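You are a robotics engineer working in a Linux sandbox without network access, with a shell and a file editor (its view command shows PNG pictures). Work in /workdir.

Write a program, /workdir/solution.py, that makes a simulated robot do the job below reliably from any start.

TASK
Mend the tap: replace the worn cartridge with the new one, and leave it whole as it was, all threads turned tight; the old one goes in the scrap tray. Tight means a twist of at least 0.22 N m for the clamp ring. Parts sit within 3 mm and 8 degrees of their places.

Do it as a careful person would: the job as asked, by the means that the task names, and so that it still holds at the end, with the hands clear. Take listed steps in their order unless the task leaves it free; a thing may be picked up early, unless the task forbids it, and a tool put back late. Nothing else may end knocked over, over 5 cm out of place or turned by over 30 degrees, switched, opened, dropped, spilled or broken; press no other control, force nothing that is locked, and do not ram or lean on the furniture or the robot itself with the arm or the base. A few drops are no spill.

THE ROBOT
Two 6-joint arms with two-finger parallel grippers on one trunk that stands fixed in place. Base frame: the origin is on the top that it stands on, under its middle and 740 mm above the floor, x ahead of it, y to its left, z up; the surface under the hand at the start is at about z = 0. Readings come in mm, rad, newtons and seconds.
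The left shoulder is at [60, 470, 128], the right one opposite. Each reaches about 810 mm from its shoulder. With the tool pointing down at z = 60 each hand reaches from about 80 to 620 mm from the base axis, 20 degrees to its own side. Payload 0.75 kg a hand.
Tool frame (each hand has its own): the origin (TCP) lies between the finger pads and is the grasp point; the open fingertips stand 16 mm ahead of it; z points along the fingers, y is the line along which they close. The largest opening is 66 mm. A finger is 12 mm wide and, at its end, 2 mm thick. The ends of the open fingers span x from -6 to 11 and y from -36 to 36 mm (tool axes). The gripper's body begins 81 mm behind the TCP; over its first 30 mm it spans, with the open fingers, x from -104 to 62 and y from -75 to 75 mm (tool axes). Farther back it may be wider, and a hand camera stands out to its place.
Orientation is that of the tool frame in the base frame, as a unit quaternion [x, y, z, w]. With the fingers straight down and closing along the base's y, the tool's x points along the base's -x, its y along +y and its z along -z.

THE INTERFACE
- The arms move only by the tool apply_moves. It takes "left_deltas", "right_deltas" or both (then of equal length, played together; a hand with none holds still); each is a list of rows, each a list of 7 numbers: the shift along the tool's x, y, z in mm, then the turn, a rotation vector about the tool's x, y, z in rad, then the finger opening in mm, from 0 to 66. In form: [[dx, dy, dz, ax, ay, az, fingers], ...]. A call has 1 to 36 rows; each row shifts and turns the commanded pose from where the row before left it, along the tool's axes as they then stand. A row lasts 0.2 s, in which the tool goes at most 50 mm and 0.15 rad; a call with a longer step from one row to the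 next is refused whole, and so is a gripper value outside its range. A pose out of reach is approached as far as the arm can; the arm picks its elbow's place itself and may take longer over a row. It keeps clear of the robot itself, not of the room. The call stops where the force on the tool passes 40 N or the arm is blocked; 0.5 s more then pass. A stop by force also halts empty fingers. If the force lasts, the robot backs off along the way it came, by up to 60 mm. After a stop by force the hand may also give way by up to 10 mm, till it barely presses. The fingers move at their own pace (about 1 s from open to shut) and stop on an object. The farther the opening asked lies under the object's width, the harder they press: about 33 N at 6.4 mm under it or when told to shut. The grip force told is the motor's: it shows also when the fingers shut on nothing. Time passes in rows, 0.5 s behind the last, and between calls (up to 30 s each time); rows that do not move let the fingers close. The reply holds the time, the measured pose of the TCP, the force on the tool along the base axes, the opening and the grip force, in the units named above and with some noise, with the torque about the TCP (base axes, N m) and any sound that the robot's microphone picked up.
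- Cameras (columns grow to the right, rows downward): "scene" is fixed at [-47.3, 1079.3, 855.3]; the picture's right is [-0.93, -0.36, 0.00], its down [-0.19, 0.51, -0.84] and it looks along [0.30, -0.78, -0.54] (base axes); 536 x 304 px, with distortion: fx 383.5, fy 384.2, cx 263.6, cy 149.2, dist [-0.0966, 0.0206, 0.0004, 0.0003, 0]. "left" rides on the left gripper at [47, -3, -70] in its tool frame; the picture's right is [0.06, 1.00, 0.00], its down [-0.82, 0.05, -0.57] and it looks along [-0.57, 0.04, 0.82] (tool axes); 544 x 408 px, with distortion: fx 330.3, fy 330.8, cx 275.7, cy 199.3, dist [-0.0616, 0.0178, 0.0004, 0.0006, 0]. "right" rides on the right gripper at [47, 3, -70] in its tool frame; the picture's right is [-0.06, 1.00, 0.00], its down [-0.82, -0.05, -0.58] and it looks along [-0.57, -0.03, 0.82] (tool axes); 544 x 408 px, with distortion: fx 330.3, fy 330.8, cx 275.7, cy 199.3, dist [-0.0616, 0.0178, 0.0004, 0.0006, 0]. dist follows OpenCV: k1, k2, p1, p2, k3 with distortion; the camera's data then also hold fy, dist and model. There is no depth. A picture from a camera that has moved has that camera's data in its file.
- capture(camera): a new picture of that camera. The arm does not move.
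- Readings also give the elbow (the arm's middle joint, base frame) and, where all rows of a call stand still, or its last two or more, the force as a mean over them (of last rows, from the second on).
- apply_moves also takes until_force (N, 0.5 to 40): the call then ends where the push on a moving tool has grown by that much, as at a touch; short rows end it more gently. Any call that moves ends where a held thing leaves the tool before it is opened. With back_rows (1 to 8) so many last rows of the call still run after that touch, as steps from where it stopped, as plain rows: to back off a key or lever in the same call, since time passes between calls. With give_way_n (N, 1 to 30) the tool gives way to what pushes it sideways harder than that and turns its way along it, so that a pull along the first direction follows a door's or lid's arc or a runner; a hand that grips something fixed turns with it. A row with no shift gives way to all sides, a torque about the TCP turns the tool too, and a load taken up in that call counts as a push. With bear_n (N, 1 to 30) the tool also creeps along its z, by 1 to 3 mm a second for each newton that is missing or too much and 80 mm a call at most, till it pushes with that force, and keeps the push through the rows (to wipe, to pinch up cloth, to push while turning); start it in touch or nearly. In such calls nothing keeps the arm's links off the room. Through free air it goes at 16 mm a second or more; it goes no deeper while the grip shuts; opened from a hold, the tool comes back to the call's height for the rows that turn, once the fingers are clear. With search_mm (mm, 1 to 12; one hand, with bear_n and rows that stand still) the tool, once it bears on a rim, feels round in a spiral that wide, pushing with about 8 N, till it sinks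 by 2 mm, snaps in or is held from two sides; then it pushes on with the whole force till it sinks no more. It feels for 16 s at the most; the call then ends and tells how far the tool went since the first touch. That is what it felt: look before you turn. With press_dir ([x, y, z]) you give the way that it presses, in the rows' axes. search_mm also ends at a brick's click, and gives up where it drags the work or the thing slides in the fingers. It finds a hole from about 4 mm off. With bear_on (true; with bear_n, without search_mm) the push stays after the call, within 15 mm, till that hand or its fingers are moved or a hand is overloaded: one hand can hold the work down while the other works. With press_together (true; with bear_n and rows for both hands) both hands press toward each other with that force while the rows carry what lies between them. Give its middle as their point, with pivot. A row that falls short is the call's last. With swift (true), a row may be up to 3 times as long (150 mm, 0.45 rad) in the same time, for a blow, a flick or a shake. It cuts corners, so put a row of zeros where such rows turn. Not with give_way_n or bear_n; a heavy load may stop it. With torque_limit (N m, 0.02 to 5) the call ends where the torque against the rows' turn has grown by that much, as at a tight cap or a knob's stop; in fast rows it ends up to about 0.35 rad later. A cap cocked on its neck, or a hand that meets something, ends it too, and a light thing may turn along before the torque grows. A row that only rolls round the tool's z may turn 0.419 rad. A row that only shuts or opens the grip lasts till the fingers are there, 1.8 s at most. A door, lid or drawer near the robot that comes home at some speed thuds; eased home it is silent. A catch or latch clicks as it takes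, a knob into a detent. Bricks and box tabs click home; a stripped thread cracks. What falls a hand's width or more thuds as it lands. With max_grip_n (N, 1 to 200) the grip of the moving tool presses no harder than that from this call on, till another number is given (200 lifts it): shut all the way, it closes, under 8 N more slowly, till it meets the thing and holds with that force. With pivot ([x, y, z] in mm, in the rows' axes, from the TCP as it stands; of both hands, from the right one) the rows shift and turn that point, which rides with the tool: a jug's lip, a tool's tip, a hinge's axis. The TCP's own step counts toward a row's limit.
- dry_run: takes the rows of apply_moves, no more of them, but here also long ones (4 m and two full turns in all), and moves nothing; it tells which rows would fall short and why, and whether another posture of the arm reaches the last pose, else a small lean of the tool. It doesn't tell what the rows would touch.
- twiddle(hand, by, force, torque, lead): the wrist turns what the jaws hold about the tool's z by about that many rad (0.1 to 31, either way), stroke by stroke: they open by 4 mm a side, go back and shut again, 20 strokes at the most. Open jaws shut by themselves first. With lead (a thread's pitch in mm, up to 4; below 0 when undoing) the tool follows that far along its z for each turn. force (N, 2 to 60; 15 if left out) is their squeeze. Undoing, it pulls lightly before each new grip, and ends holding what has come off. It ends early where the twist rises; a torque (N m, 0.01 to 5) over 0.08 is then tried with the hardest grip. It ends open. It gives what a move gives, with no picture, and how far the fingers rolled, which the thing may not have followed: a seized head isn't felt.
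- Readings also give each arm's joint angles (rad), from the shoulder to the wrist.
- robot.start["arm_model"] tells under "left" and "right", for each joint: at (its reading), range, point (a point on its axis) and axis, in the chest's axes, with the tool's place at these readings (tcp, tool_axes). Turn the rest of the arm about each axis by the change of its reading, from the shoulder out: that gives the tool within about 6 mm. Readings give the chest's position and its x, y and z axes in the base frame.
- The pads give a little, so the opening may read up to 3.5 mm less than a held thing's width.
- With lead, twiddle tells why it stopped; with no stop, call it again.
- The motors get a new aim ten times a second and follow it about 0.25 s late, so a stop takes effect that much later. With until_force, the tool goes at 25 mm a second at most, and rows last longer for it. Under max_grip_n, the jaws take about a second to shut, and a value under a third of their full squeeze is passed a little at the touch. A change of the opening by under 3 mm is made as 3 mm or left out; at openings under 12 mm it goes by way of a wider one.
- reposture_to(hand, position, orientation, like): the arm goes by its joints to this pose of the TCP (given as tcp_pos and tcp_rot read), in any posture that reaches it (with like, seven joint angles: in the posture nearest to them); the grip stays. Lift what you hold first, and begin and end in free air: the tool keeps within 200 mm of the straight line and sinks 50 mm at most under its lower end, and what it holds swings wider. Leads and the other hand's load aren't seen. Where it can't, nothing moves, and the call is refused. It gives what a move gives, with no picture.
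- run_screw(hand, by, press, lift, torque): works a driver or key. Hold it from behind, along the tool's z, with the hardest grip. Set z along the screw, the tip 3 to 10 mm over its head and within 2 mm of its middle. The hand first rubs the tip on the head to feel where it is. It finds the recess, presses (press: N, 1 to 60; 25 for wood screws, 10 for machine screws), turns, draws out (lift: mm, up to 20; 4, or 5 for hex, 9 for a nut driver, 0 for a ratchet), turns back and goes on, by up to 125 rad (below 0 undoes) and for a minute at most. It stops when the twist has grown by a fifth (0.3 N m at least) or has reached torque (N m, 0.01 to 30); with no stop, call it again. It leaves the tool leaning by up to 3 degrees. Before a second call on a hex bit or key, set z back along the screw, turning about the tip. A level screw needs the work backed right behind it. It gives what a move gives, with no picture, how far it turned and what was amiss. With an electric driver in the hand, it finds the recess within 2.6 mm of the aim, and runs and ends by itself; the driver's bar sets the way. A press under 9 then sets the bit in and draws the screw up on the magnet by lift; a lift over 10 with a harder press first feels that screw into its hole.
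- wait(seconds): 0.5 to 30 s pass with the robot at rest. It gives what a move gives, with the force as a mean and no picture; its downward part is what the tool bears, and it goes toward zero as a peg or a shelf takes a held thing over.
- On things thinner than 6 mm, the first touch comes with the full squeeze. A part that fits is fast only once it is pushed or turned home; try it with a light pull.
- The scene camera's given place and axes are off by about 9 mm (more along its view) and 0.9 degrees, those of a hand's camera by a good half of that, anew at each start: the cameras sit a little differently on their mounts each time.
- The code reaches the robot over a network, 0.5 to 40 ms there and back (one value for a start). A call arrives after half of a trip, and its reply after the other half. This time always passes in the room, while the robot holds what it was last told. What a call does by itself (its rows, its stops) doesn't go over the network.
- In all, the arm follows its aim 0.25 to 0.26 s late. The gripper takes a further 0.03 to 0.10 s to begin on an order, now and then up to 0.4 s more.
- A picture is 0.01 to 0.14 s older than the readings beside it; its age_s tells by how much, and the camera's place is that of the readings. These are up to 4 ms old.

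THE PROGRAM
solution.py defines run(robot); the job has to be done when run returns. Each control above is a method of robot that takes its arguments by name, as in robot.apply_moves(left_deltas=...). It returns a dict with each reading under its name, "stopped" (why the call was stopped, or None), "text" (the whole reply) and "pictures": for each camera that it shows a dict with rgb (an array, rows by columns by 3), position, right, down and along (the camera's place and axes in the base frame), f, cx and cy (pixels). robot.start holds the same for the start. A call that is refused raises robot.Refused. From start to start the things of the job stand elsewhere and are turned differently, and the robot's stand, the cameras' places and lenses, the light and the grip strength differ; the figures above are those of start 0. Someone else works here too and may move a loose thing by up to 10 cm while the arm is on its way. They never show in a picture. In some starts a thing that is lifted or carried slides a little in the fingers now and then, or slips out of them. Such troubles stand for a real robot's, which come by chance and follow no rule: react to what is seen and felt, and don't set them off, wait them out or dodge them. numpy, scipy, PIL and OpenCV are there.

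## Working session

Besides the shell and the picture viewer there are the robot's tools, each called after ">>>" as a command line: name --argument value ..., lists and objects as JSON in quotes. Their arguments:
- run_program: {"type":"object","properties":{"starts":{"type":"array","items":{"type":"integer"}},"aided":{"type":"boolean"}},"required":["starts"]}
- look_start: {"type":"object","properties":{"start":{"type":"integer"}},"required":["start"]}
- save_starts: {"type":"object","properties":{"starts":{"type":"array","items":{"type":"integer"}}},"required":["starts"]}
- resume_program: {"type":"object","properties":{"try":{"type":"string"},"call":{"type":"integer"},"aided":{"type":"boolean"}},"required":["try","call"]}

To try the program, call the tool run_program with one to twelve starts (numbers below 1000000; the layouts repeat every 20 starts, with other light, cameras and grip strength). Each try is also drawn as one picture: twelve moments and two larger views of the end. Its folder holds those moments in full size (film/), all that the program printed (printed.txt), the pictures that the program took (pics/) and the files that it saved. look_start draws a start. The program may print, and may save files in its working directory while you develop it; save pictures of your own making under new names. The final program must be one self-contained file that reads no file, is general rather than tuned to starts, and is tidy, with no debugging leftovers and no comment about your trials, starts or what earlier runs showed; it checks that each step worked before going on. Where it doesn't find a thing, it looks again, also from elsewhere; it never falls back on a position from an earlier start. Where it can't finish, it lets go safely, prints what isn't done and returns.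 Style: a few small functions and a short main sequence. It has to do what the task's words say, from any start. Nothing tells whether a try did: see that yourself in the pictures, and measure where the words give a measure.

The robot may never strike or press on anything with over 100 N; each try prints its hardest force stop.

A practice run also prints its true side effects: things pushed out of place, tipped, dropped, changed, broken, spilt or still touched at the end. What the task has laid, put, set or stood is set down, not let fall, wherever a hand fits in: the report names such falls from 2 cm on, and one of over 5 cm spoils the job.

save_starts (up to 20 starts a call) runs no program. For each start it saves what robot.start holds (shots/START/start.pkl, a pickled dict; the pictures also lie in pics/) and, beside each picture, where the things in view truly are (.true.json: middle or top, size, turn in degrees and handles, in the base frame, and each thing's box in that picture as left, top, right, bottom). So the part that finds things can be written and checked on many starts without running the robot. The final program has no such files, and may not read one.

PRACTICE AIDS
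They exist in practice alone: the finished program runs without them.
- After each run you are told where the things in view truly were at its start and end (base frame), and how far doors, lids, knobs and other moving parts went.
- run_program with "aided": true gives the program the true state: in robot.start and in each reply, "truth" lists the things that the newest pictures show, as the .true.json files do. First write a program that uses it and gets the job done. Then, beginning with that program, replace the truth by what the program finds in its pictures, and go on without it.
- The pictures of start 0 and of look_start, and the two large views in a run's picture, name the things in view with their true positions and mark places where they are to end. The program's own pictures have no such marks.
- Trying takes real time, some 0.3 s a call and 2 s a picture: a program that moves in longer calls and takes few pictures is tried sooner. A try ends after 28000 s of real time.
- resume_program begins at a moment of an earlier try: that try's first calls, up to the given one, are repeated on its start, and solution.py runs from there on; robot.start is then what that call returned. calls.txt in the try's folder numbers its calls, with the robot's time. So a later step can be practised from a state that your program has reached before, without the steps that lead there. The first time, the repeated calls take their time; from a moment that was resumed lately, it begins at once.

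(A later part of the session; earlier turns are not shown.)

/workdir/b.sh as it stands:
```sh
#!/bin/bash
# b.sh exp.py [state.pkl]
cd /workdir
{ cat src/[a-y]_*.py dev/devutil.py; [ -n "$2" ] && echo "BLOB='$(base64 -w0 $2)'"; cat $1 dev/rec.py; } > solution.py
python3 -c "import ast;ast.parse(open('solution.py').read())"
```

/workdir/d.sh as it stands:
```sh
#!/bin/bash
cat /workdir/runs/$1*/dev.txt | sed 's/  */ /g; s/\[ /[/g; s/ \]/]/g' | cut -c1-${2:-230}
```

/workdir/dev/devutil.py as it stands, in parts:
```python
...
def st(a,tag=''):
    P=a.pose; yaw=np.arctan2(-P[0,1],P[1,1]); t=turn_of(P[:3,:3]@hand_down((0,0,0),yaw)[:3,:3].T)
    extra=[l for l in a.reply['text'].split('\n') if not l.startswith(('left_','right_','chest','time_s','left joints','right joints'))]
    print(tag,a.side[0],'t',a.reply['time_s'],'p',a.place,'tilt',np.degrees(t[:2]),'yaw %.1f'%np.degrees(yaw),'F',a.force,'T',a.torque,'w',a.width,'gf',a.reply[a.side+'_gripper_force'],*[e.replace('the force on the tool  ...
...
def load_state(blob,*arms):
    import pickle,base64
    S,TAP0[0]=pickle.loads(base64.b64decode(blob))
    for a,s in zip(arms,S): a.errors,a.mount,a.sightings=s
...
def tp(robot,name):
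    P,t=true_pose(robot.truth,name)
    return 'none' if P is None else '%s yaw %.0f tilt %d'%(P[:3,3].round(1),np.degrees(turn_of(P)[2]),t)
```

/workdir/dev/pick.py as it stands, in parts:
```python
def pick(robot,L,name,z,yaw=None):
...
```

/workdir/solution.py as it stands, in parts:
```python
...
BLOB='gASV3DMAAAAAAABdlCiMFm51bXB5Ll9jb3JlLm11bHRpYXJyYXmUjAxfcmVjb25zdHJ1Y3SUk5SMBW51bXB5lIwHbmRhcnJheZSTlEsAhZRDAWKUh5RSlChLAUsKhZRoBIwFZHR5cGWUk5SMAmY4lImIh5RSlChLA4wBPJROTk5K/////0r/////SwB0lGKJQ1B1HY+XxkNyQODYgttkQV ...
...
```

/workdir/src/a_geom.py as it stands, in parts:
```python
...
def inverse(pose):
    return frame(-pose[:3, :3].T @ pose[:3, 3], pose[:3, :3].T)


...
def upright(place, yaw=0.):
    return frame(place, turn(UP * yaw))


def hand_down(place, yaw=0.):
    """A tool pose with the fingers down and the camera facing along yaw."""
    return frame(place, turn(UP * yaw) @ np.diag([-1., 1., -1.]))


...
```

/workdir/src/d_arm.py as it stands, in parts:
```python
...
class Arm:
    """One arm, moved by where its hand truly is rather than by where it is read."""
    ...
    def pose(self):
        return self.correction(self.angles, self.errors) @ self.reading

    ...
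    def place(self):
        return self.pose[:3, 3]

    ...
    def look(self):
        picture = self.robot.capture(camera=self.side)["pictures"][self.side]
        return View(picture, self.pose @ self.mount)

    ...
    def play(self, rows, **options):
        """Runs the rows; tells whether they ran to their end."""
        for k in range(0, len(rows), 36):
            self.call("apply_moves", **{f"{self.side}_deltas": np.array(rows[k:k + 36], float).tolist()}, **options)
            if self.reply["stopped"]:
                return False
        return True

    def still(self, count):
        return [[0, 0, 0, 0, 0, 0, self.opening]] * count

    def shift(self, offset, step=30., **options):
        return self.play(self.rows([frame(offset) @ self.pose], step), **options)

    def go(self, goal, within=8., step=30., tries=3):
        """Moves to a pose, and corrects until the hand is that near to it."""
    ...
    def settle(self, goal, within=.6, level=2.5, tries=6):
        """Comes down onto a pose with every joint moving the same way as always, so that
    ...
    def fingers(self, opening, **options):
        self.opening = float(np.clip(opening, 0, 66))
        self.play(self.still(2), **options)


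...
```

```bash
cd /workdir && cat dev/devutil.py dev/rec.py dev/pick.py dev/e3.py dev/e11.py dev/S.py dev/data.py tmp/pics.py
```

```text
np.set_printoptions(precision=2, suppress=True, linewidth=200)
def show(c): return '%s %s'%(c[:3],np.degrees(c[3:6]))
def st(a,tag=''):
    P=a.pose; yaw=np.arctan2(-P[0,1],P[1,1]); t=turn_of(P[:3,:3]@hand_down((0,0,0),yaw)[:3,:3].T)
    extra=[l for l in a.reply['text'].split('\n') if not l.startswith(('left_','right_','chest','time_s','left joints','right joints'))]
    print(tag,a.side[0],'t',a.reply['time_s'],'p',a.place,'tilt',np.degrees(t[:2]),'yaw %.1f'%np.degrees(yaw),'F',a.force,'T',a.torque,'w',a.width,'gf',a.reply[a.side+'_gripper_force'],*[e.replace('the force on the tool changed by as much as was asked','force').replace("; the commanded pose now lies on the row's line, as far along as the tool got",'') for e in extra])
TAP0=[None]
def tr(robot,*names):
    if robot.truth is None: return
    if TAP0[0] is None: TAP0[0]=np.array([t for t in robot.start['truth'] if t['name']=='chrome shroud'][0]['centre'])*[1,1,0]
    for t in robot.truth:
        if 'centre' in t and (any(n in t['name'] for n in names) or not names): print('   TRUE',t['name'],np.array(t['centre'])-TAP0[0],'yaw',t['yaw'],'tilt',t['tilt'],t['foot_top_z'],t['size'] if not names else '')
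def save_state(*arms):
    import pickle
    pickle.dump(([(a.errors,a.mount,a.sightings) for a in arms],TAP0[0]),open('state.pkl','wb'))
def load_state(blob,*arms):
    import pickle,base64
    S,TAP0[0]=pickle.loads(base64.b64decode(blob))
    for a,s in zip(arms,S): a.errors,a.mount,a.sightings=s
VERB=False
MID={'new':(-1.5,0,33.25),'worn':(-1.5,0,33.25),'lever':(-30,0,18),'shroud':(0,0,23),'ring':(0,0,17),'tray':(0,0,12.5)}
def true_pose(truth,name,tap=None):
    for t in truth or []:
        if name in t['name'] and 'centre' in t:
            return upright(np.array(t['centre'])-(TAP0[0] if tap is None else tap),np.radians(t['yaw']+90))@frame(-np.array(MID[name])),t['tilt']
    return None,None
def tp(robot,name):
    P,t=true_pose(robot.truth,name)
    return 'none' if P is None else '%s yaw %.0f tilt %d'%(P[:3,3].round(1),np.degrees(turn_of(P)[2]),t)

# ---- dev recorder ----
import pickle as _pk
class _Rec:
    def __init__(s, robot):
        s._r=robot; s.Refused=robot.Refused; s.start=robot.start; s.log=[('start',{},s._slim(robot.start))]; s.truth=None
    def _slim(s,r):
        r=dict(r); r['pictures']={c:{k:v for k,v in p.items() if k!='rgb'} for c,p in r.get('pictures',{}).items()}; return r
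    def __getattr__(s,name):
        def f(**kw):
            r=getattr(s._r,name)(**kw); s.log.append((name,kw,s._slim(r)))
            if name=='capture' and 'truth' in r: s.truth=r['truth']
            return r
        return f
_run=run
import builtins as _b
def run(robot):
    global print
    for c in ('left','right'): robot.start.setdefault('pictures',{}).setdefault(c,dict(right=[1,0,0],down=[0,1,0],along=[0,0,1],position=[0,0,0]))
    rec=_Rec(robot)
    _f=open('dev.txt','w')
    print=lambda *a,**k:_b.print('[%d]'%(len(rec.log)-1),*a,file=_f,flush=True)
    try: _run(rec)
    finally: _pk.dump(rec.log,open('log.pkl','wb'))
def pick(robot,L,name,z,yaw=None):
    L.look(); P=true_pose(robot.truth,name)[0]
    if yaw is not None: P=upright(P[:3,3],yaw)
    L.opening=66; L.go(P@hand_down((3,0,215))); L.look(); L.go(P@hand_down((3,0,z+50))); L.look()
    L.settle(P@hand_down((3,0,z)),level=2); L.look(); L.fingers(0); st(L,'grip'); L.look()
    L.shift((0,0,185),15); L.go(hand_down((0,0,185+z))); L.look()
    H=[]
    for k in range(3):
        L.settle(hand_down((2+k*.3,k*.3,z+168)),2); L.look(); H.append(inverse(L.pose)@true_pose(robot.truth,name)[0])
    print(name,np.mean(H,0)[:3,3],tp(robot,name))
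    return frame(np.mean(H,0)[:3,3],np.diag([-1,1,-1]))
def run(robot):
    L,R=Arm(robot,'left'),Arm(robot,'right')
    for a,p,y in((R,(200,-220,300),.9),(L,(190,130,300),-.5)):
        a.go(hand_down(p,y)); v=a.look()
        score,plate=spot_plate(v,450,np.radians(np.arange(-90,90,10))); print(score,plate[:3,3],turn_of(plate))
        v.pose=a.given_mount; a.mount=fit_mount(v,a.width); print('mount',show(gap(a.given_mount,a.mount)))
        a.errors[:3]=*plate[:2,3],turn_of(plate)[2]
    tr(robot)
    for k,(p,y) in enumerate([((-70,0,260),0),((-25,0,215),0),((-10,40,215),-45),((0,60,215),-90),((30,30,215),-135),((-25,-25,215),40),((-80,120,150),-55)]):
        L.go(hand_down(p,np.radians(y))); sight_plate(L,40 if k<2 else 0)
    L.go(hand_down((-40,110,230),0))
    for k,eye in enumerate([(-90,-170,280),(0,-190,250),(10,-230,180)]):
        R.go(aim_camera(R,eye,(0,0,100))); sight_plate(R,40)
    save_state(L,R)
    for p in [(-20,0,215),(0,0,215),(0,0,205),(3,3,205),(0,0,205)]:
        L.go(hand_down(p),.5); st(L); sight_plate(L)
    L.go(hand_down((0,0,165)),.7); st(L); sight_plate(L); R.look()
    save_state(L,R)
    L.fingers(0); st(L,'grip'); sight_plate(L); R.look()
    for k in range(8):
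        L.shift((0,0,5),2.5); st(L,'pull'); R.look(); tr(robot,'lever')
    L.look(); tr(robot)
def pick(robot,L,name,z,yaw=None):
    L.look(); P=true_pose(robot.truth,name)[0]
    if yaw is not None: P=upright(P[:3,3],yaw)
    L.opening=66; L.go(P@hand_down((3,0,215))); L.look(); L.go(P@hand_down((3,0,z+50))); L.look()
    L.settle(P@hand_down((3,0,z)),level=2); L.look(); L.fingers(0); st(L,'grip'); L.look()
    L.shift((0,0,185),15); L.go(hand_down((0,0,185+z))); L.look()
    H=[]
    for k in range(3):
        L.settle(hand_down((2+k*.3,k*.3,z+168)),2); L.look(); H.append(inverse(L.pose)@true_pose(robot.truth,name)[0])
    print(name,np.mean(H,0)[:3,3],tp(robot,name))
    return frame(np.mean(H,0)[:3,3],np.diag([-1,1,-1]))
def run(robot):
    L,R=Arm(robot,'left'),Arm(robot,'right'); load_state(BLOB,L,R); L.opening=0
    L.fingers(30); L.shift((0,0,80)); L.look(); print(tp(robot,'new'))
    L.go(hand_down((-97,209,215)))
    name='ring'; held=pick(robot,L,name,26,0)
    for dx,dy,a in((0,0,0),(1.5,0,0),(-1.5,0,0),(0,1.5,0),(0,-1.5,0),(0,0,-90),(1.5,0,-90),(-1.5,0,-90),(0,1.5,-90),(0,-1.5,-90)):
        L.go(upright((dx,dy,175),np.radians(a))@inverse(held))
        L.settle(upright((dx,dy,165),np.radians(a))@inverse(held)); L.shift((0,0,-38),8);  R.look(); print(f'try {dx} {dy} {a}',(L.pose@held)[:3,3],tp(robot,name))
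        for k in range(3):
            L.wobble_down(11,3); R.look(); print('      down',(L.pose@held)[:3,3],L.force,tp(robot,name))
        L.shift((0,0,215-L.place[2]),8)
import glob,sys
sys.path.insert(0,'/workdir/dev')
from data import *
from plot import plot
for f in sorted(glob.glob('/workdir/src/[a-y]_*.py'))+['/workdir/dev/devutil.py']: exec(compile(open(f).read(),f,'exec'))
class FakeRobot:
    def __init__(s,start): s.start=start
import pickle,glob,cv2,numpy as np,sys,os,json
sys.path.insert(0,'/workdir/tmp')
from mont import mont
from scipy.spatial.transform import Rotation as Rot
np.set_printoptions(precision=2, suppress=True, linewidth=170)
def load(run):
    d=glob.glob(f'/workdir/runs/{run}')[0] if not os.path.exists(run) else run
    log=pickle.load(open(d+'/log.pkl','rb'))
    files=sorted([f for f in glob.glob(d+'/pics/*.png') if not os.path.basename(f).startswith('000_')],key=lambda f:int(os.path.basename(f).split('_')[0]))
    ncap=sum(1 for l in log if l[0]=='capture')
    files=files[len(files)-ncap:]
    out=[];last=log[0][2];k=0
    for i,(n,kw,r) in enumerate(log):
        if 'left_tcp_pos' in r: last=r
        if n=='capture':
            c=kw['camera'];p=dict(r['pictures'][c]);p['rgb']=cv2.imread(files[k])[:,:,::-1].copy();p['file']=files[k];k+=1
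            assert c in p['file'],(c,p['file'])
            p['cam']=c;p['read']=last;p['truth']=r.get('truth');p['call']=i
            out.append(p)
    return log,out
def thing(truth,name):
    for t in truth or []:
        if t['name']==name and 'centre' in t: return t
import sys;sys.path.insert(0,'/workdir/dev')
from data import *
# pics.py run cols scale call[:x,y,w,h] ...
log,P=load(sys.argv[1]);ims=[];lab=[];crop=None
for a in sys.argv[4:]:
    if ':' in a: a,c=a.split(':');crop=list(map(int,c.split(','))) if c else None
    lo,hi=(map(int,a.split('-')) if '-' in a else (int(a),None))
    Q=[p for p in P if lo<=p['call']<=hi] if hi else [min(P,key=lambda p:abs(p['call']-lo+.1))]
    for p in Q:
        im=p['rgb'][:,:,::-1]
        if crop: im=im[crop[1]:crop[1]+crop[3],crop[0]:crop[0]+crop[2]]
        ims.append(im);lab.append(f"{p['call']}{p['cam'][0]}")
mont(ims,'/workdir/tmp/a.png',int(sys.argv[2]),float(sys.argv[3]),lab)
```

```bash
cd /workdir && ls runs runs/015_start1 runs/009_start1 && for e in 5 6 7 8 9 10; do echo "# e$e"; cat dev/e$e.py; done; cat tmp/mont.py dev/plot.py; sed -n 395,410p runs/015_start1/calls.txt | cut -c1-200
```

```text
runs:
002_start0
003_start0
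004_start1
004_start2
004_start5
004_start9
005_start1
006_start1
007_start1
008_start1
009_start1
010_start1
011_start1
012_start1
013_start1
014_start1
015_start1

runs/009_start1:
calls.txt
dev.txt
film
film.png
log.pkl
pics
printed.txt
solution.py
state.pkl

runs/015_start1:
calls.txt
dev.txt
film
film.png
log.pkl
pics
printed.txt
solution.py
# e5
def run(robot):
    L,R=Arm(robot,'left'),Arm(robot,'right'); load_state(BLOB,L,R)
    L.go(hand_down((0,0,150),-1.9),1.5); sight_plate(L)
    L.go(hand_down((0,0,126),-1.9),1); st(L); L.look(); R.look()
    L.fingers(0); st(L,'grip'); L.look(); R.look(); tr(robot,'ring')
    for k in range(8):
        L.play([[0,0,0,0,0,-.05 if k<3 else -.2,0]]*3); st(L,'turn'); L.look(); tr(robot,'ring')
    L.fingers(56)
    for k in range(8):
        L.call('twiddle',hand='left',by=-3.2,force=30,lead=-2); st(L,'tw'); R.look(); tr(robot,'ring')
        if L.width<43: break
    L.look()
    save_state(L,R)
# e6
def park(robot,L,x,y,z,name,yaw=0):
    L.go(hand_down((x,y,L.place[2]),yaw))
    L.go(hand_down((x,y,z+10),yaw),1.5); st(L,'over'); L.look(); tr(robot,name)
    L.shift((0,0,-22),2,until_force=8); st(L,'down'); L.look(); tr(robot,name)
    L.fingers(66); st(L,'open'); L.shift((0,0,60)); L.look(); tr(robot,name)
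    L.go(hand_down((x,y,215),yaw))
def run(robot):
    L,R=Arm(robot,'left'),Arm(robot,'right'); load_state(BLOB,L,R)
    z=125
    for k in range(8):
        L.fingers(56)
        L.play([[0,0,0,0,0,.35,56]]*9); 
        L.go(hand_down((0,0,z+k+1),-1.6),2)
        L.fingers(0); st(L,'grip')
        L.play([[0,0,-.1,0,0,-.314,0]]*10); st(L,'turn'); R.look(); tr(robot,'ring')
        z0=L.place[2]
        L.shift((0,0,14),2,until_force=12); st(L,'pull'); R.look(); tr(robot,'ring','worn')
        if L.place[2]-z0>5: break
        L.shift((0,0,-4))
    L.shift((0,0,70),5); st(L); L.look(); R.look(); tr(robot)
    park(robot,L,-100,210,27,'ring')
    L.go(hand_down((-15,0,200)),2); sight_plate(L)
    L.go(hand_down((0,0,180)),1.5); sight_plate(L); R.look(); tr(robot)
    L.go(hand_down((0,0,130)),1.); st(L); L.look(); R.look()
    L.fingers(0); st(L,'grip'); L.look(); R.look(); tr(robot,'worn')
    for k in range(3):
        ok=L.shift((0,0,5),2.5,until_force=25); st(L,'pull'); R.look(); tr(robot,'worn')
    L.shift((0,0,30),5); st(L); L.look(); R.look(); tr(robot,'worn')
    park(robot,L,-155,-90,42,'worn')
    L.go(hand_down((-40,0,170)),1.5); sight_plate(L); R.look()
    L.go(hand_down((0,0,160)),1.5); sight_plate(L); tr(robot)
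    save_state(L,R)
# e7
def run(robot):
    L=Arm(robot,'left')
    m=L.model; T0=frame(L.chest+m['tcp'],Rotation.from_matrix(np.array(m['tool_axes']).T).as_matrix())
    fk=lambda q:L.chain(q)@T0
    L.go(hand_down((300,100,230),-.8),5)
    q=L.angles[list(L.JOINTS)].copy()
    def step(dq,hold=0):
        nonlocal q
        D=inverse(fk(q))@fk(q+dq); q=q+dq
        L.play([[*D[:3,3],*turn_of(D),66]]+L.still(hold))
    out=[]
    for j in range(6):
        for s in [1]*8+[-1]*16+[1]*8:
            step(np.eye(6)[j]*s*(.002 if j<3 else .004),2)
            out.append((j,q.copy(),L.reply))
    for k in range(8):
        L.call('wait',seconds=2); out.append((6,q.copy(),L.reply))
    import pickle; pickle.dump(out,open('steps.pkl','wb'))
# e8
def run(robot):
    L=Arm(robot,'left')
    m=L.model; T0=frame(L.chest+m['tcp'],Rotation.from_matrix(np.array(m['tool_axes']).T).as_matrix())
    fk=lambda q:L.chain(q)@T0
    def loop(goal,lift,amp,n):
        q=L.angles[list(L.JOINTS)]; P=L.pose
        via=raised(goal@inverse(fk(q))@fk(q+amp*np.array([.012,0,0,-.025,0,.025])),lift)
        way=[P]+[nudged(P,gap(P,via)*k/2) for k in(1,2)]+[via]+[nudged(via,gap(via,goal)*k/n) for k in range(1,n+1)]
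        D=[inverse(a)@b for a,b in zip(way,way[1:])]
        L.play([[*d[:3,3],*turn_of(d),66] for d in D]+L.still(1)); return gap(goal,via)
    for lift,amp,n,pos in((24,1,2,(300,200,170)),(24,1,4,(350,180,170)),(35,1.5,3,(150,-30,190)),(24,1,8,(150,0,190))):
        goal=hand_down(pos,0); L.shift((0,0,260-L.place[2])); L.go(raised(goal,60)); print(lift,amp,n)
        for k in range(5):
            v=loop(goal,lift,amp,n); print('  ',show(gap(goal,L.pose)))
        print('via',show(v))
        for k in range(3):
            L.shift((0,0,-10),5); print('   d10',show(gap(raised(goal,-10*k-10),L.pose)),L.force)
        for k in range(4):
            L.shift((0,0,-3),1.5); print('   d3',show(gap(raised(goal,-3*k-33),L.pose)),L.force)
# e9
def run(robot):
    L,R=Arm(robot,'left'),Arm(robot,'right'); load_state(BLOB,L,R)
    R.shift((0,-150,120))
    L.go(hand_down((0,0,200))); yaw=np.radians(141+90-360)
    L.opening=34; L.go(hand_down((-8,-130,200),yaw)); L.look()
    P=true_pose(robot.truth,'new')[0]
    L.go(P@hand_down((3,0,100)))
    L.settle(P@hand_down((3,0,63)),level=1); st(L); L.look(); L.fingers(0); st(L,'grip'); L.look(); tr(robot,'new')
    L.shift((0,0,140),15); L.go(hand_down((0,0,200))); L.look(); st(L); tr(robot,'new')
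    R.go(aim_camera(R,(10,-190,150),(0,0,115)))
    H=[]
    for k in range(4):
        L.settle(hand_down((2+k*.3,k*.3,182)),2); L.look(); H.append(inverse(L.pose)@true_pose(robot.truth,'new')[0]); print(H[-1][:3,3],tp(robot,'new'))
    held=frame(np.mean(H,0)[:3,3],np.diag([-1,1,-1]))
    for dx,dy,a in((0,0,0),(1,0,0),(-1,0,0),(0,1,0),(0,-1,0),(2,0,0),(-2,0,0),(0,2,0),(0,-2,0),(0,0,5),(0,0,-5)):
        L.settle(upright((dx,dy,116),np.radians(a))@inverse(held)); R.look(); print(f'try {dx} {dy} {a}',(L.pose@held)[:3,3],tp(robot,'new'))
        L.shift((0,0,-17),4); R.look(); print('      down',(L.pose@held)[:3,3],L.force,tp(robot,'new'))
        if (dx,dy,a)==(0,0,0):
            for k in range(3): L.shift((0,0,-6),3); L.look(); print('      down',(L.pose@held)[:3,3],L.force,tp(robot,'new'),L.reply.get('heard'))
        L.shift((0,0,210-L.place[2]),8)
# e10
def pick(robot,L,name,z,yaw=None):
    L.look(); P=true_pose(robot.truth,name)[0]
    if yaw is not None: P=upright(P[:3,3],yaw)
    L.opening=66; L.go(P@hand_down((3,0,215))); L.look(); L.go(P@hand_down((3,0,z+50))); L.look()
    L.settle(P@hand_down((3,0,z)),level=2); L.look(); L.fingers(0); st(L,'grip'); L.look()
    L.shift((0,0,185),15); L.go(hand_down((0,0,185+z))); L.look()
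    H=[]
    for k in range(3):
        L.settle(hand_down((2+k*.3,k*.3,z+168)),2); L.look(); H.append(inverse(L.pose)@true_pose(robot.truth,name)[0])
    print(name,np.mean(H,0)[:3,3],tp(robot,name))
    return frame(np.mean(H,0)[:3,3],np.diag([-1,1,-1]))
def run(robot):
    L,R=Arm(robot,'left'),Arm(robot,'right'); load_state(BLOB,L,R); L.opening=0
    L.play(L.still(4),bear_n=15,search_mm=4); st(L,'search'); L.look(); print(tp(robot,'new'))
    L.play(L.still(10),bear_n=20); st(L,'bear'); L.look(); print(tp(robot,'new'))
    L.fingers(30); L.shift((0,0,70)); L.look(); print(tp(robot,'new'))
    L.go(hand_down((-97,209,215)))
    name='ring'; held=pick(robot,L,name,28,0)
    for dx,dy,a in((0,0,0),(1.5,0,0),(-1.5,0,0),(0,1.5,0),(0,-1.5,0),(-3,0,0),(0,3,0),(0,0,0)):
        L.settle(upright((dx,dy,165),np.radians(a))@inverse(held)); R.look(); print(f'try {dx} {dy} {a}',(L.pose@held)[:3,3],tp(robot,name))
        L.shift((0,0,-80),4,until_force=12); R.look(); print('      down',(L.pose@held)[:3,3],L.force,tp(robot,name))
        L.shift((0,0,205-L.place[2]),8)
import sys,cv2,numpy as np
def mont(files,out,cols=4,scale=1.0,labels=None):
    ims=[cv2.imread(f) if isinstance(f,str) else f for f in files]
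    ims=[cv2.resize(i,None,fx=scale,fy=scale,interpolation=cv2.INTER_AREA if scale<1 else cv2.INTER_CUBIC) for i in ims]
    h=max(i.shape[0] for i in ims);w=max(i.shape[1] for i in ims)
    rows=(len(ims)+cols-1)//cols
    M=np.zeros((rows*h,cols*w,3),np.uint8)
    for k,i in enumerate(ims):
        i=i.copy()
        cv2.putText(i,str(labels[k] if labels else k),(4,16),0,0.55,(0,255,255),2)
        M[k//cols*h:k//cols*h+i.shape[0],k%cols*w:k%cols*w+i.shape[1]]=i
    cv2.imwrite(out,M)
if __name__=='__main__':
    mont(sys.argv[4:],sys.argv[1],int(sys.argv[2]),float(sys.argv[3]),[f.split('/')[-1][:-4] for f in sys.argv[4:]])
import numpy as np,cv2
COL=[(255,0,0),(0,0,255),(0,150,0),(200,0,200),(0,150,200),(0,0,0),(120,120,120)]
def plot(ys,title='',w=520,h=230,xs=None,lines=True):
    im=np.full((h,w,3),255,np.uint8);ys=[np.asarray(y,float) for y in ys]
    xs=[np.arange(len(y)) for y in ys] if xs is None else xs
    lo,hi=min(np.nanmin(y) for y in ys),max(np.nanmax(y) for y in ys);x0,x1=min(min(x) for x in xs),max(max(x) for x in xs)
    f=lambda x,y:(int(45+(x-x0)/(x1-x0+1e-9)*(w-55)),int(h-18-(y-lo)/(hi-lo+1e-9)*(h-40)))
    for v in np.linspace(lo,hi,5): cv2.line(im,f(x0,v),f(x1,v),(225,)*3);cv2.putText(im,'%.3g'%v,(0,f(0,v)[1]+4),0,.38,0)
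    for v in np.linspace(x0,x1,5): cv2.putText(im,'%.3g'%v,(f(v,0)[0]-14,h-3),0,.38,0)
    for x,y,c in zip(xs,ys,COL):
        P=[f(a,b) for a,b in zip(x,y) if np.isfinite(b)]
        if lines: cv2.polylines(im,[np.array(P,np.int32)],False,c,1,cv2.LINE_AA)
        for p in P: cv2.circle(im,p,2,c,-1)
    cv2.putText(im,title,(60,13),0,.45,0);return im
395 346.7 s apply_moves
396 348.8 s apply_moves
397 350.9 s apply_moves
398 353.1 s apply_moves
399 354.6 s apply_moves
400 354.6 s capture
401 362.3 s apply_moves
402 362.4 s capture
403 370.1 s apply_moves
404 370.1 s capture
405 377.8 s apply_moves
406 377.9 s capture
407 380.6 s apply_moves
408 381.3 s apply_moves
409 383.4 s apply_moves
410 385.6 s apply_moves
```

View /workdir/start0/pics/000_left.png

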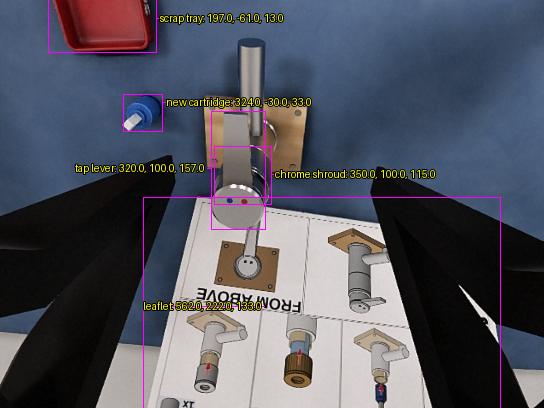

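View /workdir/start0/pics/000_scene.png

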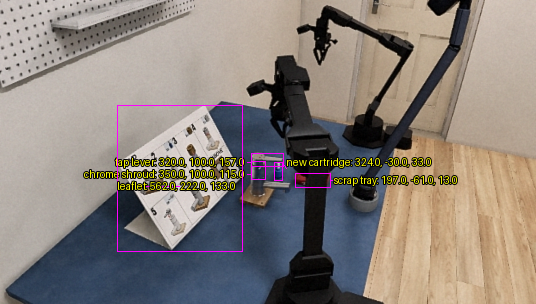

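```bash
cd /workdir && cat > dev/e12.py <<'E'
def run(robot):
    L,R=Arm(robot,'left'),Arm(robot,'right'); load_state(BLOB,L,R); L.opening=0
    st(L,'start'); R.look(); print(tp(robot,'ring')); print(robot.truth)
    for k in range(9):
        L.fingers(56)
        L.shift((0,0,25))
        L.go(hand_down((0,0,150),0)); L.go(hand_down((0,0,150),1.5))
        L.go(upright((0,0,0),1.5)@hand_down((1.5,0,126)),2); L.look()
        L.fingers(0); st(L,'grip'); L.look()
        for j in range(4):
            ok=L.play([[0,0,.1,0,0,.26,0]]*3,torque_limit=.45); st(L,'turn'); R.look(); print('    ',tp(robot,'ring'))
            if not ok: break
        if not ok: break
    for j in range(6):
        ok=L.play([[0,0,0,0,0,.03,0]]*2+L.still(3)); st(L,'more'); R.look(); print('    ',tp(robot,'ring'))
    print(L.reply['text'])
    L.fingers(60); st(L,'open'); L.shift((0,0,80)); L.look(); print(robot.truth)
E
./b.sh dev/e12.py runs/009_start1/state.pkl
```

```text
(no output)
```

>>> resume_program --try "015_start1" --call 406 --aided true

```text
start 1: the program ran to its end; ended at 497 s after 136 calls; force stops 0; side effects: none; picture: runs/016_start1/film.png
truly, at the start (base frame, mm): new cartridge middle [292.0, -30.0, 33.0], turned 141.0 degrees; tap lever middle [270.0, 100.0, 157.0], turned -90.0 degrees; chrome shroud middle [300.0, 100.0, 115.0], turned -90.0 degrees; scrap tray top [145.0, -19.0, 4.0], turned -69.0 degrees; leaflet middle [630.0, 228.0, 133.0], turned -93.0 degrees; scrap tray middle [145.0, -19.0, 13.0], turned -69.0 degrees
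truly, at the end (base frame, mm): new cartridge middle [299.0, 100.0, 125.0], turned -90.0 degrees; tap lever middle [251.0, 230.0, 18.0], turned -91.0 degrees; clamp ring middle [300.0, 100.0, 115.0], turned -175.0 degrees; chrome shroud middle [282.0, 309.0, 23.0], turned -90.0 degrees; worn cartridge middle [144.0, 3.0, 37.0], turned -93.0 degrees; scrap tray top [145.0, -19.0, 4.0], turned -69.0 degrees; scrap tray middle [145.0, -19.0, 13.0], turned -69.0 degrees; leaflet middle [630.0, 228.0, 133.0], turned -93.0 degrees
```

```bash
cd /workdir && ./d.sh 016 330
```

```text
[0] start l t 377.9 p [4.51 0.34 127.57] tilt [-0.28 -0.16] yaw -0.7 F [-1.3 1.3 19.5] T [0.55 0.24 -0.08] w 43.2 gf 32.6 taken
[1] [0. 0. 102.] yaw -77 tilt 0
[1] [{'name': 'new cartridge', 'centre': [299.0, 100.0, 125.0], 'size': [30.0, 33.0, 66.0], 'yaw': -90.0, 'tilt': 0, 'foot_top_z': [92.0, 159.0]}, {'name': 'tap lever', 'centre': [251.0, 230.0, 18.0], 'size': [44.0, 104.0, 36.0], 'yaw': -91.0, 'tilt': 0, 'foot_top_z': [0.0, 36.0]}, {'name': 'clamp ring', 'centre': [300.0, 100.0,
[10] grip l t 387.8 p [-0.69 2.13 125.31] tilt [0.02 0.02] yaw 86.1 F [-2.7 1.4 4.4] T [0.33 -0.08 0.03] w 43.2 gf 32.7
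[12] turn l t 388.9 p [0.7 1.66 124.97] tilt [-0.26 -0.03] yaw 42.2 F [-2.7 4. 1.1] T [0.34 0.41 0.12] w 43.2 gf 33.2
[13] [0. 0. 102.] yaw -121 tilt 0
[14] turn l t 390.2 p [1.24 0.35 124.94] tilt [-0.54 -0.38] yaw -2.9 F [0.2 -0.1 0.5] T [0.38 0.11 0.07] w 43.2 gf 32.4
[15] [0. 0. 102.] yaw -166 tilt 0
[16] turn l t 391.4 p [0.65 -1.04 124.74] tilt [-0.85 -0.23] yaw -47.3 F [-2.6 2.1 -0.2] T [-0.2 0.13 0.03] w 43.2 gf 32.3
[17] [0. 0. 102.] yaw 150 tilt 0
[18] turn l t 392.5 p [-0.75 -1.45 124.26] tilt [-0.76 0.01] yaw -92.2 F [0.9 -4.5 6.4] T [-0.21 0.12 0.06] w 43.2 gf 32.7
[19] [0. 0. 102.] yaw 105 tilt 0
[28] grip l t 404.4 p [-0.42 2.74 123.55] tilt [0.27 0.42] yaw 85.7 F [-1.3 1.5 1.] T [0.24 -0.01 0.01] w 43.2 gf 32.3
[30] turn l t 405.5 p [1.31 1.74 123.41] tilt [0.05 0.11] yaw 41.6 F [3.5 -4.9 4.3] T [0.48 0.28 0.04] w 43.2 gf 32.7
[31] [0. 0. 102.] yaw 61 tilt 0
[32] turn l t 406.8 p [1.72 0.25 123.28] tilt [-0.31 -0.04] yaw -3.0 F [0.9 -2.1 0.8] T [0.47 0.13 0.1] w 43.2 gf 32.4
[33] [0. 0. 101.] yaw 16 tilt 0
[34] turn l t 407.9 p [0.97 -1.24 123.17] tilt [-0.49 -0.25] yaw -47.6 F [2.1 -3.7 0.4] T [-0.25 0.06 0.06] w 43.2 gf 33.0
[35] [0. 0. 101.] yaw -28 tilt 0
[36] turn l t 409.1 p [-0.52 -1.75 122.97] tilt [-0.6 0.01] yaw -92.6 F [1.7 -5.7 0.3] T [-0.38 0.01 0.03] w 43.2 gf 32.8
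[37] [0. 0. 101.] yaw -73 tilt 0
[46] grip l t 420.8 p [-0.69 1.64 124.61] tilt [0.02 0.18] yaw 85.7 F [2. -4.8 7.] T [0.31 0.11 0.02] w 42.9 gf 32.7
[48] turn l t 422.0 p [0.31 1.45 124.39] tilt [-0.12 -0.09] yaw 41.7 F [-1.2 1.4 2.] T [0.26 0.29 0.1] w 42.9 gf 32.9
[49] [0. 0. 101.] yaw -117 tilt 0
[50] turn l t 423.1 p [0.93 0.16 124.15] tilt [-0.53 -0.15] yaw -3.1 F [1.8 -3.2 2.6] T [0.47 0.23 0.07] w 42.9 gf 32.9
[51] [0. 0. 101.] yaw -161 tilt 0
[52] turn l t 424.3 p [0.43 -0.84 123.95] tilt [-0.61 -0.2] yaw -47.9 F [3.2 -5.9 3.9] T [0.23 0.11 0.01] w 42.9 gf 32.7
[53] [0. 0. 100.] yaw 154 tilt 0
[54] turn l t 425.4 p [-0.56 -1.24 123.86] tilt [-0.68 0.09] yaw -92.3 F [-1.2 0.7 1.2] T [-0.42 0.11 0.08] w 42.9 gf 32.8
[55] [0. 0. 100.] yaw 109 tilt 0
[64] grip l t 436.5 p [-0.57 0.73 126.51] tilt [-0.22 0.11] yaw 85.8 F [-1.5 1.9 3.6] T [0.02 0.15 0.03] w 42.4 gf 33.4
[66] turn l t 437.7 p [-0.37 0.73 126.4] tilt [-0.31 0.09] yaw 41.6 F [-1.4 0.1 2.4] T [0.35 0.17 0.01] w 42.4 gf 32.9
[67] [0. 0. 100.] yaw 66 tilt 0
[68] turn l t 438.8 p [-0.38 0.53 126.2] tilt [-0.3 0.08] yaw -2.9 F [-2.9 2.8 2.] T [0.15 0.06 0.08] w 42.4 gf 32.8
[69] [0. 0. 100.] yaw 22 tilt 0
[70] turn l t 440.1 p [-0.38 0.54 126.] tilt [-0.32 0.17] yaw -47.7 F [-0.1 -1.3 4.7] T [0.28 0.07 0.06] w 42.4 gf 32.1
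[71] [0. 0. 100.] yaw -22 tilt 0
[72] turn l t 441.2 p [-0.38 0.64 126.] tilt [-0.27 0.17] yaw -92.2 F [-2. 2.1 3.4] T [0.05 0.13 0.08] w 42.4 gf 32.0
[73] [0. 0. 100.] yaw -66 tilt 0
[82] grip l t 452.2 p [-0.7 1.44 124.52] tilt [0.09 0.1] yaw 85.5 F [-3.1 2.4 0.9] T [0.14 0.32 0.03] w 42.1 gf 33.4
[84] turn l t 453.4 p [0.31 1.06 124.38] tilt [-0.01 -0.05] yaw 41.8 F [1. -2.5 1.] T [0.38 0.45 0.09] w 42.1 gf 33.0
[85] [0. 0. 99.] yaw -110 tilt 0
[86] turn l t 454.6 p [0.71 0.37 124.16] tilt [-0.19 -0.16] yaw -3.1 F [0.1 0.1 0.1] T [0.49 0.11 0.07] w 42.1 gf 33.1
[87] [0. 0. 99.] yaw -155 tilt 0
[88] turn l t 455.8 p [0.25 -0.54 124.16] tilt [-0.35 -0.19] yaw -48.1 F [0.2 -1.8 0.4] T [0.25 0.08 0.06] w 42.1 gf 33.5
[89] [0. 0. 99.] yaw 161 tilt 0
[90] turn l t 456.9 p [-0.56 -0.94 123.88] tilt [-0.44 0.01] yaw -92.9 F [-0.3 -2.1 0.5] T [-0.34 -0.46 0.01] w 42.1 gf 32.6
[91] [0. 0. 99.] yaw 116 tilt 0
[100] grip l t 468.3 p [-0.57 1.83 125.41] tilt [-0.06 0.1] yaw 86.0 F [1.1 -1.3 6.1] T [0.33 -0.06 0.] w 42.1 gf 32.9
[102] turn l t 469.4 p [0.83 1.44 125.17] tilt [-0.26 -0.02] yaw 42.0 F [0.2 0.9 2.7] T [0.54 0.21 0.07] w 42.1 gf 33.1
[103] [0. 0. 99.] yaw 72 tilt 0
[104] turn l t 470.8 p [0.93 0.45 124.76] tilt [-0.53 -0.03] yaw -2.9 F [3.4 -6. 5.1] T [0.55 0.23 0.02] w 42.1 gf 33.2
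[105] [0. 0. 98.] yaw 27 tilt 0
[106] turn l t 471.9 p [0.64 -0.95 124.74] tilt [-0.71 -0.16] yaw -47.6 F [4.4 -7.3 2.9] T [0.25 0.25 0.03] w 42.1 gf 33.0
[107] [0. 0. 98.] yaw -18 tilt 0
[108] turn l t 473.1 p [-0.56 -1.36 124.67] tilt [-0.76 0.17] yaw -92.0 F [-1.1 1.2 -0.4] T [-0.28 0.25 0.07] w 42.1 gf 32.5
[109] [0. 0. 98.] yaw -62 tilt 0
[118] grip l t 484.1 p [-0.48 1.66 125.1] tilt [0.27 -0.07] yaw 85.8 F [-0.7 0.2 2.6] T [0.34 0.04 0.01] w 42.1 gf 32.9
[120] turn l t 485.3 p [-1.34 -1.02 124.96] tilt [-0.14 -0.24] yaw 63.9 F [-1.2 0.5 -3.2] T [-0.4 -0.28 -0.21] w 42.1 gf 30.6 stopped in row 3 (left hand): the torque grew by the amount asked; the commanded pose is now the measured one
[121] [0. 0. 98.] yaw -84 tilt 0
[122] more l t 486.9 p [-1.34 -0.93 124.96] tilt [-0.3 -0.21] yaw 63.7 F [-4. 4.6 -5.8] T [-0.25 0.06 0.31] w 42.1 gf 30.5
[123] [0. 0. 98.] yaw -84 tilt 0
[124] more l t 488.4 p [-1.15 -0.74 125.07] tilt [-0.23 -0.13] yaw 62.6 F [-0.5 -2.4 0.5] T [0.1 0.13 0.61] w 42.1 gf 30.4
[125] [0. 0. 98.] yaw -84 tilt 0
[126] more l t 489.9 p [-1.25 -0.74 125.07] tilt [-0.29 -0.09] yaw 59.1 F [-0.9 -2.3 0.9] T [0.1 0.02 0.65] w 42.4 gf 31.6
[127] [0. 0. 98.] yaw -85 tilt 0
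[128] more l t 491.5 p [-1.63 -1.23 125.06] tilt [-0.34 -0.06] yaw 55.5 F [-0.3 -4.6 0.5] T [-0.02 -0.03 0.65] w 42.6 gf 33.1
[129] [0. 0. 98.] yaw -85 tilt 0
[130] more l t 493.1 p [-3.41 -2.84 125.07] tilt [-0.59 0.07] yaw 48.8 F [0.6 -6.1 0.7] T [-0.35 -0.12 0.16] w 42.1 gf 31.2
[131] [0. 0. 98.] yaw -85 tilt 0
[132] more l t 494.6 p [-4.79 -3.23 125.17] tilt [-0.44 -0.06] yaw 45.4 F [0.2 -5.7 0.] T [-0.29 -0.26 0.17] w 41.6 gf 29.4
[133] [0. 0. 98.] yaw -85 tilt 0
[133] time_s: 494.6
left_tcp_pos: [293.7, 90.4, 126.1]
left_tcp_rot: [-0.386, 0.922, -0.017, 0.01]
left_contact_force: [0.2, -5.7, 0.0]
left_mean force: [-0.38, -4.86, 0.16]
left_ft_torque: [-0.29, -0.26, 0.17]
left_width: 41.6
left_gripper_force: 29.4
left_joint angles: [1.025, 0.305, 0.0, 1.503, -0.014, 1.297, 1.819]
left_elbow: [136.0, 344.0, 395.9]
right_tcp_pos: [310.4, 8.8, 138.0]
right_tcp_rot: [0.667, -0.641, -0.264, -0.272]
right_contact_force: [-0.3, -1.5, 1.2]
right_mean force: [-0.41, -0.99, 1.14]
right_ft_torque: [-0.17, 0.09, 0.17]
right_width: 66.0
right_gripper_force: 0.1
right_joint angles: [0.934, 0.3, 0.0, 1.67, 0.761, 0.653, -1.175]
right_elbow: [146.9, -353.2, 396.8]
left joints allow a turn about the tool's z of: [4.712, -1.222]
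chest position: [0.0, 0.1, 127.8]
chest axes: [[1.0, 0.0, 0.0], [0.0, 1.0, 0.0], [0.0, 0.0, 1.0]]
[134] open l t 495.9 p [0.43 -0.13 125.05] tilt [-0.12 -0.27] yaw 44.9 F [2.6 -3.6 0.1] T [-0.27 -0.07 0.03] w 59.8 gf 0.0
[136] [{'name': 'new cartridge', 'centre': [299.0, 100.0, 125.0], 'size': [30.0, 33.0, 66.0], 'yaw': -90.0, 'tilt': 0, 'foot_top_z': [92.0, 159.0]}, {'name': 'tap lever', 'centre': [251.0, 230.0, 18.0], 'size': [44.0, 104.0, 36.0], 'yaw': -91.0, 'tilt': 0, 'foot_top_z': [0.0, 36.0]}, {'name': 'clamp ring', 'centre': [300.0, 100.
```

```bash
cd /workdir && tail -3 runs/016_start1/calls.txt; cat > dev/e13.py <<'E'
def run(robot):
    L,R=Arm(robot,'left'),Arm(robot,'right'); load_state(BLOB,L,R); L.opening=66
    L.go(hand_down((0,0,230))); L.go(hand_down((-18,209,230)))
    name='shroud'; held=pick(robot,L,name,38,0)
    for dx,dy,a in((0,0,0),(1.5,0,0),(-1.5,0,0),(0,1.5,0),(0,-1.5,0),(3,0,0),(0,-3,0),(0,0,0)):
        L.go(upright((dx,dy,175),np.radians(a))@inverse(held))
        L.settle(upright((dx,dy,165),np.radians(a))@inverse(held)); L.shift((0,0,-26),8);  R.look(); print(f'try {dx} {dy} {a}',(L.pose@held)[:3,3],tp(robot,name))
        for k in range(9):
            L.shift((0,0,-8),4); R.look(); print('      down',(L.pose@held)[:3,3],L.force,tp(robot,name),L.reply.get('heard'))
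            if L.force[2]>22: break
        L.look()
        L.shift((0,0,225-L.place[2]),8); print(L.reply.get('heard'))
E
cat dev/pick.py dev/e13.py > tmp/e.py; ./b.sh tmp/e.py runs/009_start1/state.pkl
```

```text
540 495.9 s apply_moves
541 497.1 s apply_moves
542 497.1 s capture
```

>>> resume_program --try "016_start1" --call 542 --aided true

```text
start 1: the program ran to its end; ended at 654 s after 187 calls; force stops 0; side effects: monobloc dome is still touched; picture: runs/017_start1/film.png
truly, at the start (base frame, mm): new cartridge middle [292.0, -30.0, 33.0], turned 141.0 degrees; tap lever middle [270.0, 100.0, 157.0], turned -90.0 degrees; chrome shroud middle [300.0, 100.0, 115.0], turned -90.0 degrees; scrap tray top [145.0, -19.0, 4.0], turned -69.0 degrees; leaflet middle [630.0, 228.0, 133.0], turned -93.0 degrees; scrap tray middle [145.0, -19.0, 13.0], turned -69.0 degrees
truly, at the end (base frame, mm): new cartridge middle [299.0, 100.0, 125.0], turned -90.0 degrees; tap lever middle [251.0, 230.0, 18.0], turned -91.0 degrees; clamp ring middle [300.0, 100.0, 115.0], turned -175.0 degrees; chrome shroud middle [298.0, 100.0, 205.0], turned -88.0 degrees; worn cartridge middle [144.0, 3.0, 37.0], turned -93.0 degrees; scrap tray top [145.0, -19.0, 4.0], turned -69.0 degrees; scrap tray middle [145.0, -19.0, 13.0], turned -69.0 degrees; leaflet middle [630.0, 228.0, 133.0], turned -93.0 degrees
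```

```bash
cd /workdir && ./d.sh 017 200
```

```text
[11] grip l t 508.7 p [-15.07 209. 36.76] tilt [-0.1 0.12] yaw 0.2 F [0. -0.3 1.3] T [-0.19 -0.23 0.] w 48.1 gf 32.1
[26] shroud [5.24 -0.36 37.37] [-3. 0. 171.] yaw 0 tilt 0
[29] try 0 0 0 [0.52 -1.09 143.51] [1. -1. 144.] yaw -1 tilt 1
[31] down [1.72 -0.92 135.42] [1.3 -0.8 4.8] [2. -1. 136.] yaw -1 tilt 1 None
[33] down [2.49 -1.34 131.31] [3.8 -5.8 15.7] [3. -1. 132.] yaw -1 tilt 1 None
[35] down [4.56 -1.86 129.67] [3. -2.8 20.8] [4. -1. 131.] yaw 0 tilt 4 None
[37] down [6.47 -0.89 121.7] [3.3 -1.7 19.8] [6. 0. 124.] yaw 0 tilt 15 None
[39] down [6.61 -0.96 121.61] [-0.3 0.5 29.3] [6. 0. 124.] yaw 0 tilt 15 None
[41] None
[48] try 1.5 0 0 [1.95 -1.04 141.07] [2. -1. 144.] yaw 0 tilt 15
[50] down [2.14 -0.79 134.96] [6. -10.4 6.9] [2. -1. 138.] yaw 0 tilt 15 None
[52] down [2.23 -0.93 134.63] [3.1 -5. 13.4] [1. 0. 137.] yaw 0 tilt 14 None
[54] down [1.58 -0.99 134.04] [-0.7 -1.2 19.6] [1. 0. 137.] yaw 0 tilt 12 None
[56] down [-0.29 -3.93 128.22] [-0.6 -2.5 22.2] [-1. -3. 132.] yaw 2 tilt 0 None
[58] None
[62] try -1.5 0 0 [-1.19 -0.09 141.32] [-2. 0. 145.] yaw 2 tilt 2
[64] down [-0.49 -0.28 133.91] [0.6 -2.2 3.8] [-1. 0. 137.] yaw 2 tilt 2 None
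[66] down [0.1 -0.36 126.91] [2. -2. 4.4] [0. 0. 130.] yaw 2 tilt 2 None
[68] down [0.29 -1.02 118.31] [0.1 -1.8 4.8] [0. -1. 122.] yaw 2 tilt 2 None
[70] down [0.6 -0.89 109.51] [1.1 -2.3 4.9] [0. -1. 113.] yaw 2 tilt 2 None
[72] down [0.6 -1.07 102.12] [0.7 -1.7 5.3] [0. -1. 106.] yaw 2 tilt 2 None
[74] down [0.2 -0.74 94.22] [0.4 -0.5 4.3] [0. -1. 98.] yaw 2 tilt 2 None
[76] down [0.54 -0.33 89.66] [0.4 -1. 15.2] [0. 0. 93.] yaw 2 tilt 2 None
[78] down [1.17 -0.9 88.96] [-2.1 3.1 21.8] [0. -1. 93.] yaw 1 tilt 0 None
[80] down [2.02 -0.82 85.2] [-4.3 6.7 26.3] [0. 0. 92.] yaw 1 tilt 0 snap
[82] pop
[87] try 0 1.5 0 [0.31 1.16 141.75] [-1. 1. 148.] yaw 1 tilt 1
[89] down [0.96 -0.03 136.79] [3. -6.2 3.9] [-1. 0. 143.] yaw 1 tilt 2 None
[91] down [0.94 0.88 128.9] [3.9 -6.1 4.] [-1. 1. 135.] yaw 1 tilt 2 None
[93] down [1.33 0.64 122.96] [2. -5.7 4.2] [0. 1. 129.] yaw 1 tilt 2 None
[95] down [1.51 0.53 116.83] [2.5 -3. 4.7] [0. 1. 123.] yaw 1 tilt 2 None
[97] down [1.61 0.1 110.21] [0.8 -2.1 4.4] [0. 1. 117.] yaw 1 tilt 2 None
[99] down [1.82 0.13 102.71] [0.8 -1.9 5.3] [0. 1. 109.] yaw 1 tilt 2 None
[101] down [1.84 -0.24 94.72] [1.2 -1.3 5.2] [0. 0. 101.] yaw 1 tilt 2 None
[103] down [1.95 -0.69 87.82] [0.7 -3.2 7.3] [0. 0. 94.] yaw 1 tilt 2 None
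[105] down [2.36 -1.11 85.88] [-0.3 -1.2 19.5] [1. 0. 93.] yaw 1 tilt 2 None
[107] None
[112] try 0 -1.5 0 [1.54 -2.8 142.82] [0. -2. 150.] yaw 1 tilt 1
[114] down [1.33 -2.45 135.52] [2.3 -3.7 4.4] [0. -2. 142.] yaw 1 tilt 1 None
[116] down [1.32 -2.97 129.48] [0.9 -1.4 4.9] [0. -3. 136.] yaw 1 tilt 1 None
[118] down [1.71 -2.73 125.37] [2.8 -5. 15.] [0. -2. 132.] yaw 1 tilt 1 None
[120] down [1.81 -3.56 124.46] [1. -2.3 21.4] [0. -3. 132.] yaw 1 tilt 0 None
[122] down [2.41 -4.45 121.62] [0. -0.2 26.8] [0. -4. 131.] yaw 2 tilt 2 None
[124] None
[129] try 3 0 0 [4.53 -0.72 140.36] [2. -1. 150.] yaw 2 tilt 4
[131] down [4.63 -0.8 134.76] [-0.1 -0.4 5.2] [2. -1. 144.] yaw 2 tilt 4 None
[133] down [4.63 -0.36 126.78] [0.7 -1.7 5.9] [2. -1. 136.] yaw 2 tilt 4 None
[135] down [6.6 -0.92 120.84] [2.1 -1.7 7.3] [5. -1. 131.] yaw 0 tilt 6 None
[137] down [6.86 -0.86 113.14] [0.4 -1.3 10.8] [7. -1. 124.] yaw -1 tilt 17 None
[139] down [6.81 -1.05 113.07] [-0.5 -1.5 20.8] [7. -1. 124.] yaw -1 tilt 17 None
[141] down [7.19 -1.06 112.11] [-1.5 3.2 27.9] [7. 0. 124.] yaw -2 tilt 17 None
[143] None
[148] try 0 -3 0 [1.49 -3.91 142.98] [1. -4. 155.] yaw -1 tilt 16
[150] down [1.9 -4.23 137.13] [5.8 -7.4 4.3] [1. -4. 149.] yaw -1 tilt 16 None
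[152] down [1.09 -3.6 128.24] [4.4 -8. 2.6] [0. -3. 141.] yaw -1 tilt 16 None
[154] down [1.85 -4.52 125.4] [4. -7.5 8.7] [1. -4. 138.] yaw -1 tilt 16 None
[156] down [-0.5 -5.8 120.91] [1.3 -5.6 11.2] [-4. -5. 134.] yaw 1 tilt 4 None
[158] down [-0.1 -6.59 119.23] [-0.1 -3.3 19.1] [-4. -6. 132.] yaw 1 tilt 0 None
[160] down [0.53 -6.96 117.47] [-1.4 -0.3 26.3] [-4. -6. 132.] yaw 2 tilt 0 None
[162] None
[167] try 0 0 0 [0.81 -0.39 140.54] [-3. -1. 155.] yaw 2 tilt 2
[169] down [1.2 -0.26 134.43] [2.5 -4.3 4.] [-3. -1. 149.] yaw 2 tilt 2 None
[171] down [1.4 -0.51 128.21] [1. -2.2 4.7] [-3. -1. 143.] yaw 2 tilt 2 None
[173] down [1.5 -0.77 120.99] [1. -1.5 4.4] [-3. -1. 135.] yaw 2 tilt 2 None
[175] down [1.58 -1.77 116.68] [2.3 -4.8 15.7] [-3. -2. 131.] yaw 2 tilt 3 None
[177] down [3.28 -0.01 105.99] [1.1 -2.5 5.4] [-2. 0. 120.] yaw 3 tilt 5 None
[179] down [3.87 -0.38 98.5] [0.9 -1.1 8.4] [-1. -1. 113.] yaw 3 tilt 5 None
[181] down [4.42 -0.37 90.4] [1.5 -1.4 6.7] [0. -1. 105.] yaw 2 tilt 3 None
[183] down [4.41 -0.45 82.04] [0.2 -0.9 6.7] [0. -1. 97.] yaw 2 tilt 2 None
[185] down [4.43 -0.9 77.83] [0.5 -1.6 13.9] [0. -1. 93.] yaw 2 tilt 1 None
[187] None
```

```bash
cd /workdir && cat > dev/e14.py <<'E'
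def run(robot):
    L,R=Arm(robot,'left'),Arm(robot,'right'); load_state(BLOB,L,R); L.opening=0
    L.shift((0,0,15)); L.fingers(66); L.shift((0,0,70)); L.look(); print(tp(robot,'shroud'))
    L.opening=36; L.go(hand_down((2,0,175)),2); L.look(); L.shift((0,0,-15),5)
    for k in range(8):
        L.shift((0,0,-7),3.5); st(L,'press'); R.look(); print(tp(robot,'shroud'))
        if L.force[2]>28: break
    L.look()
    L.shift((0,0,80)); L.go(hand_down((-19,130,230)))
    name='lever'; held=pick(robot,L,name,22)
    for dx,dy,a in((0,0,0),(1.5,0,0),(-1.5,0,0),(0,1.5,0),(0,-1.5,0),(0,0,6),(0,0,-6),(3,0,0),(0,-3,0)):
        L.go(upright((dx,dy,175),np.radians(a))@inverse(held))
        L.settle(upright((dx,dy,166),np.radians(a))@inverse(held));  R.look(); L.look(); print(f'try {dx} {dy} {a}',(L.pose@held)[:3,3],tp(robot,name))
        for k in range(9):
            L.shift((0,0,-7),3.5); R.look(); print('      down',(L.pose@held)[:3,3],L.force,tp(robot,name),L.reply.get('heard'))
            if L.force[2]>(20 if dx==dy==a==0 else 11): break
        L.look()
        L.shift((0,0,225-L.place[2]),8); print(L.reply.get('heard'))
E
cat dev/pick.py dev/e14.py > tmp/e.py; ./b.sh tmp/e.py runs/009_start1/state.pkl
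```

```text
(no output)
```

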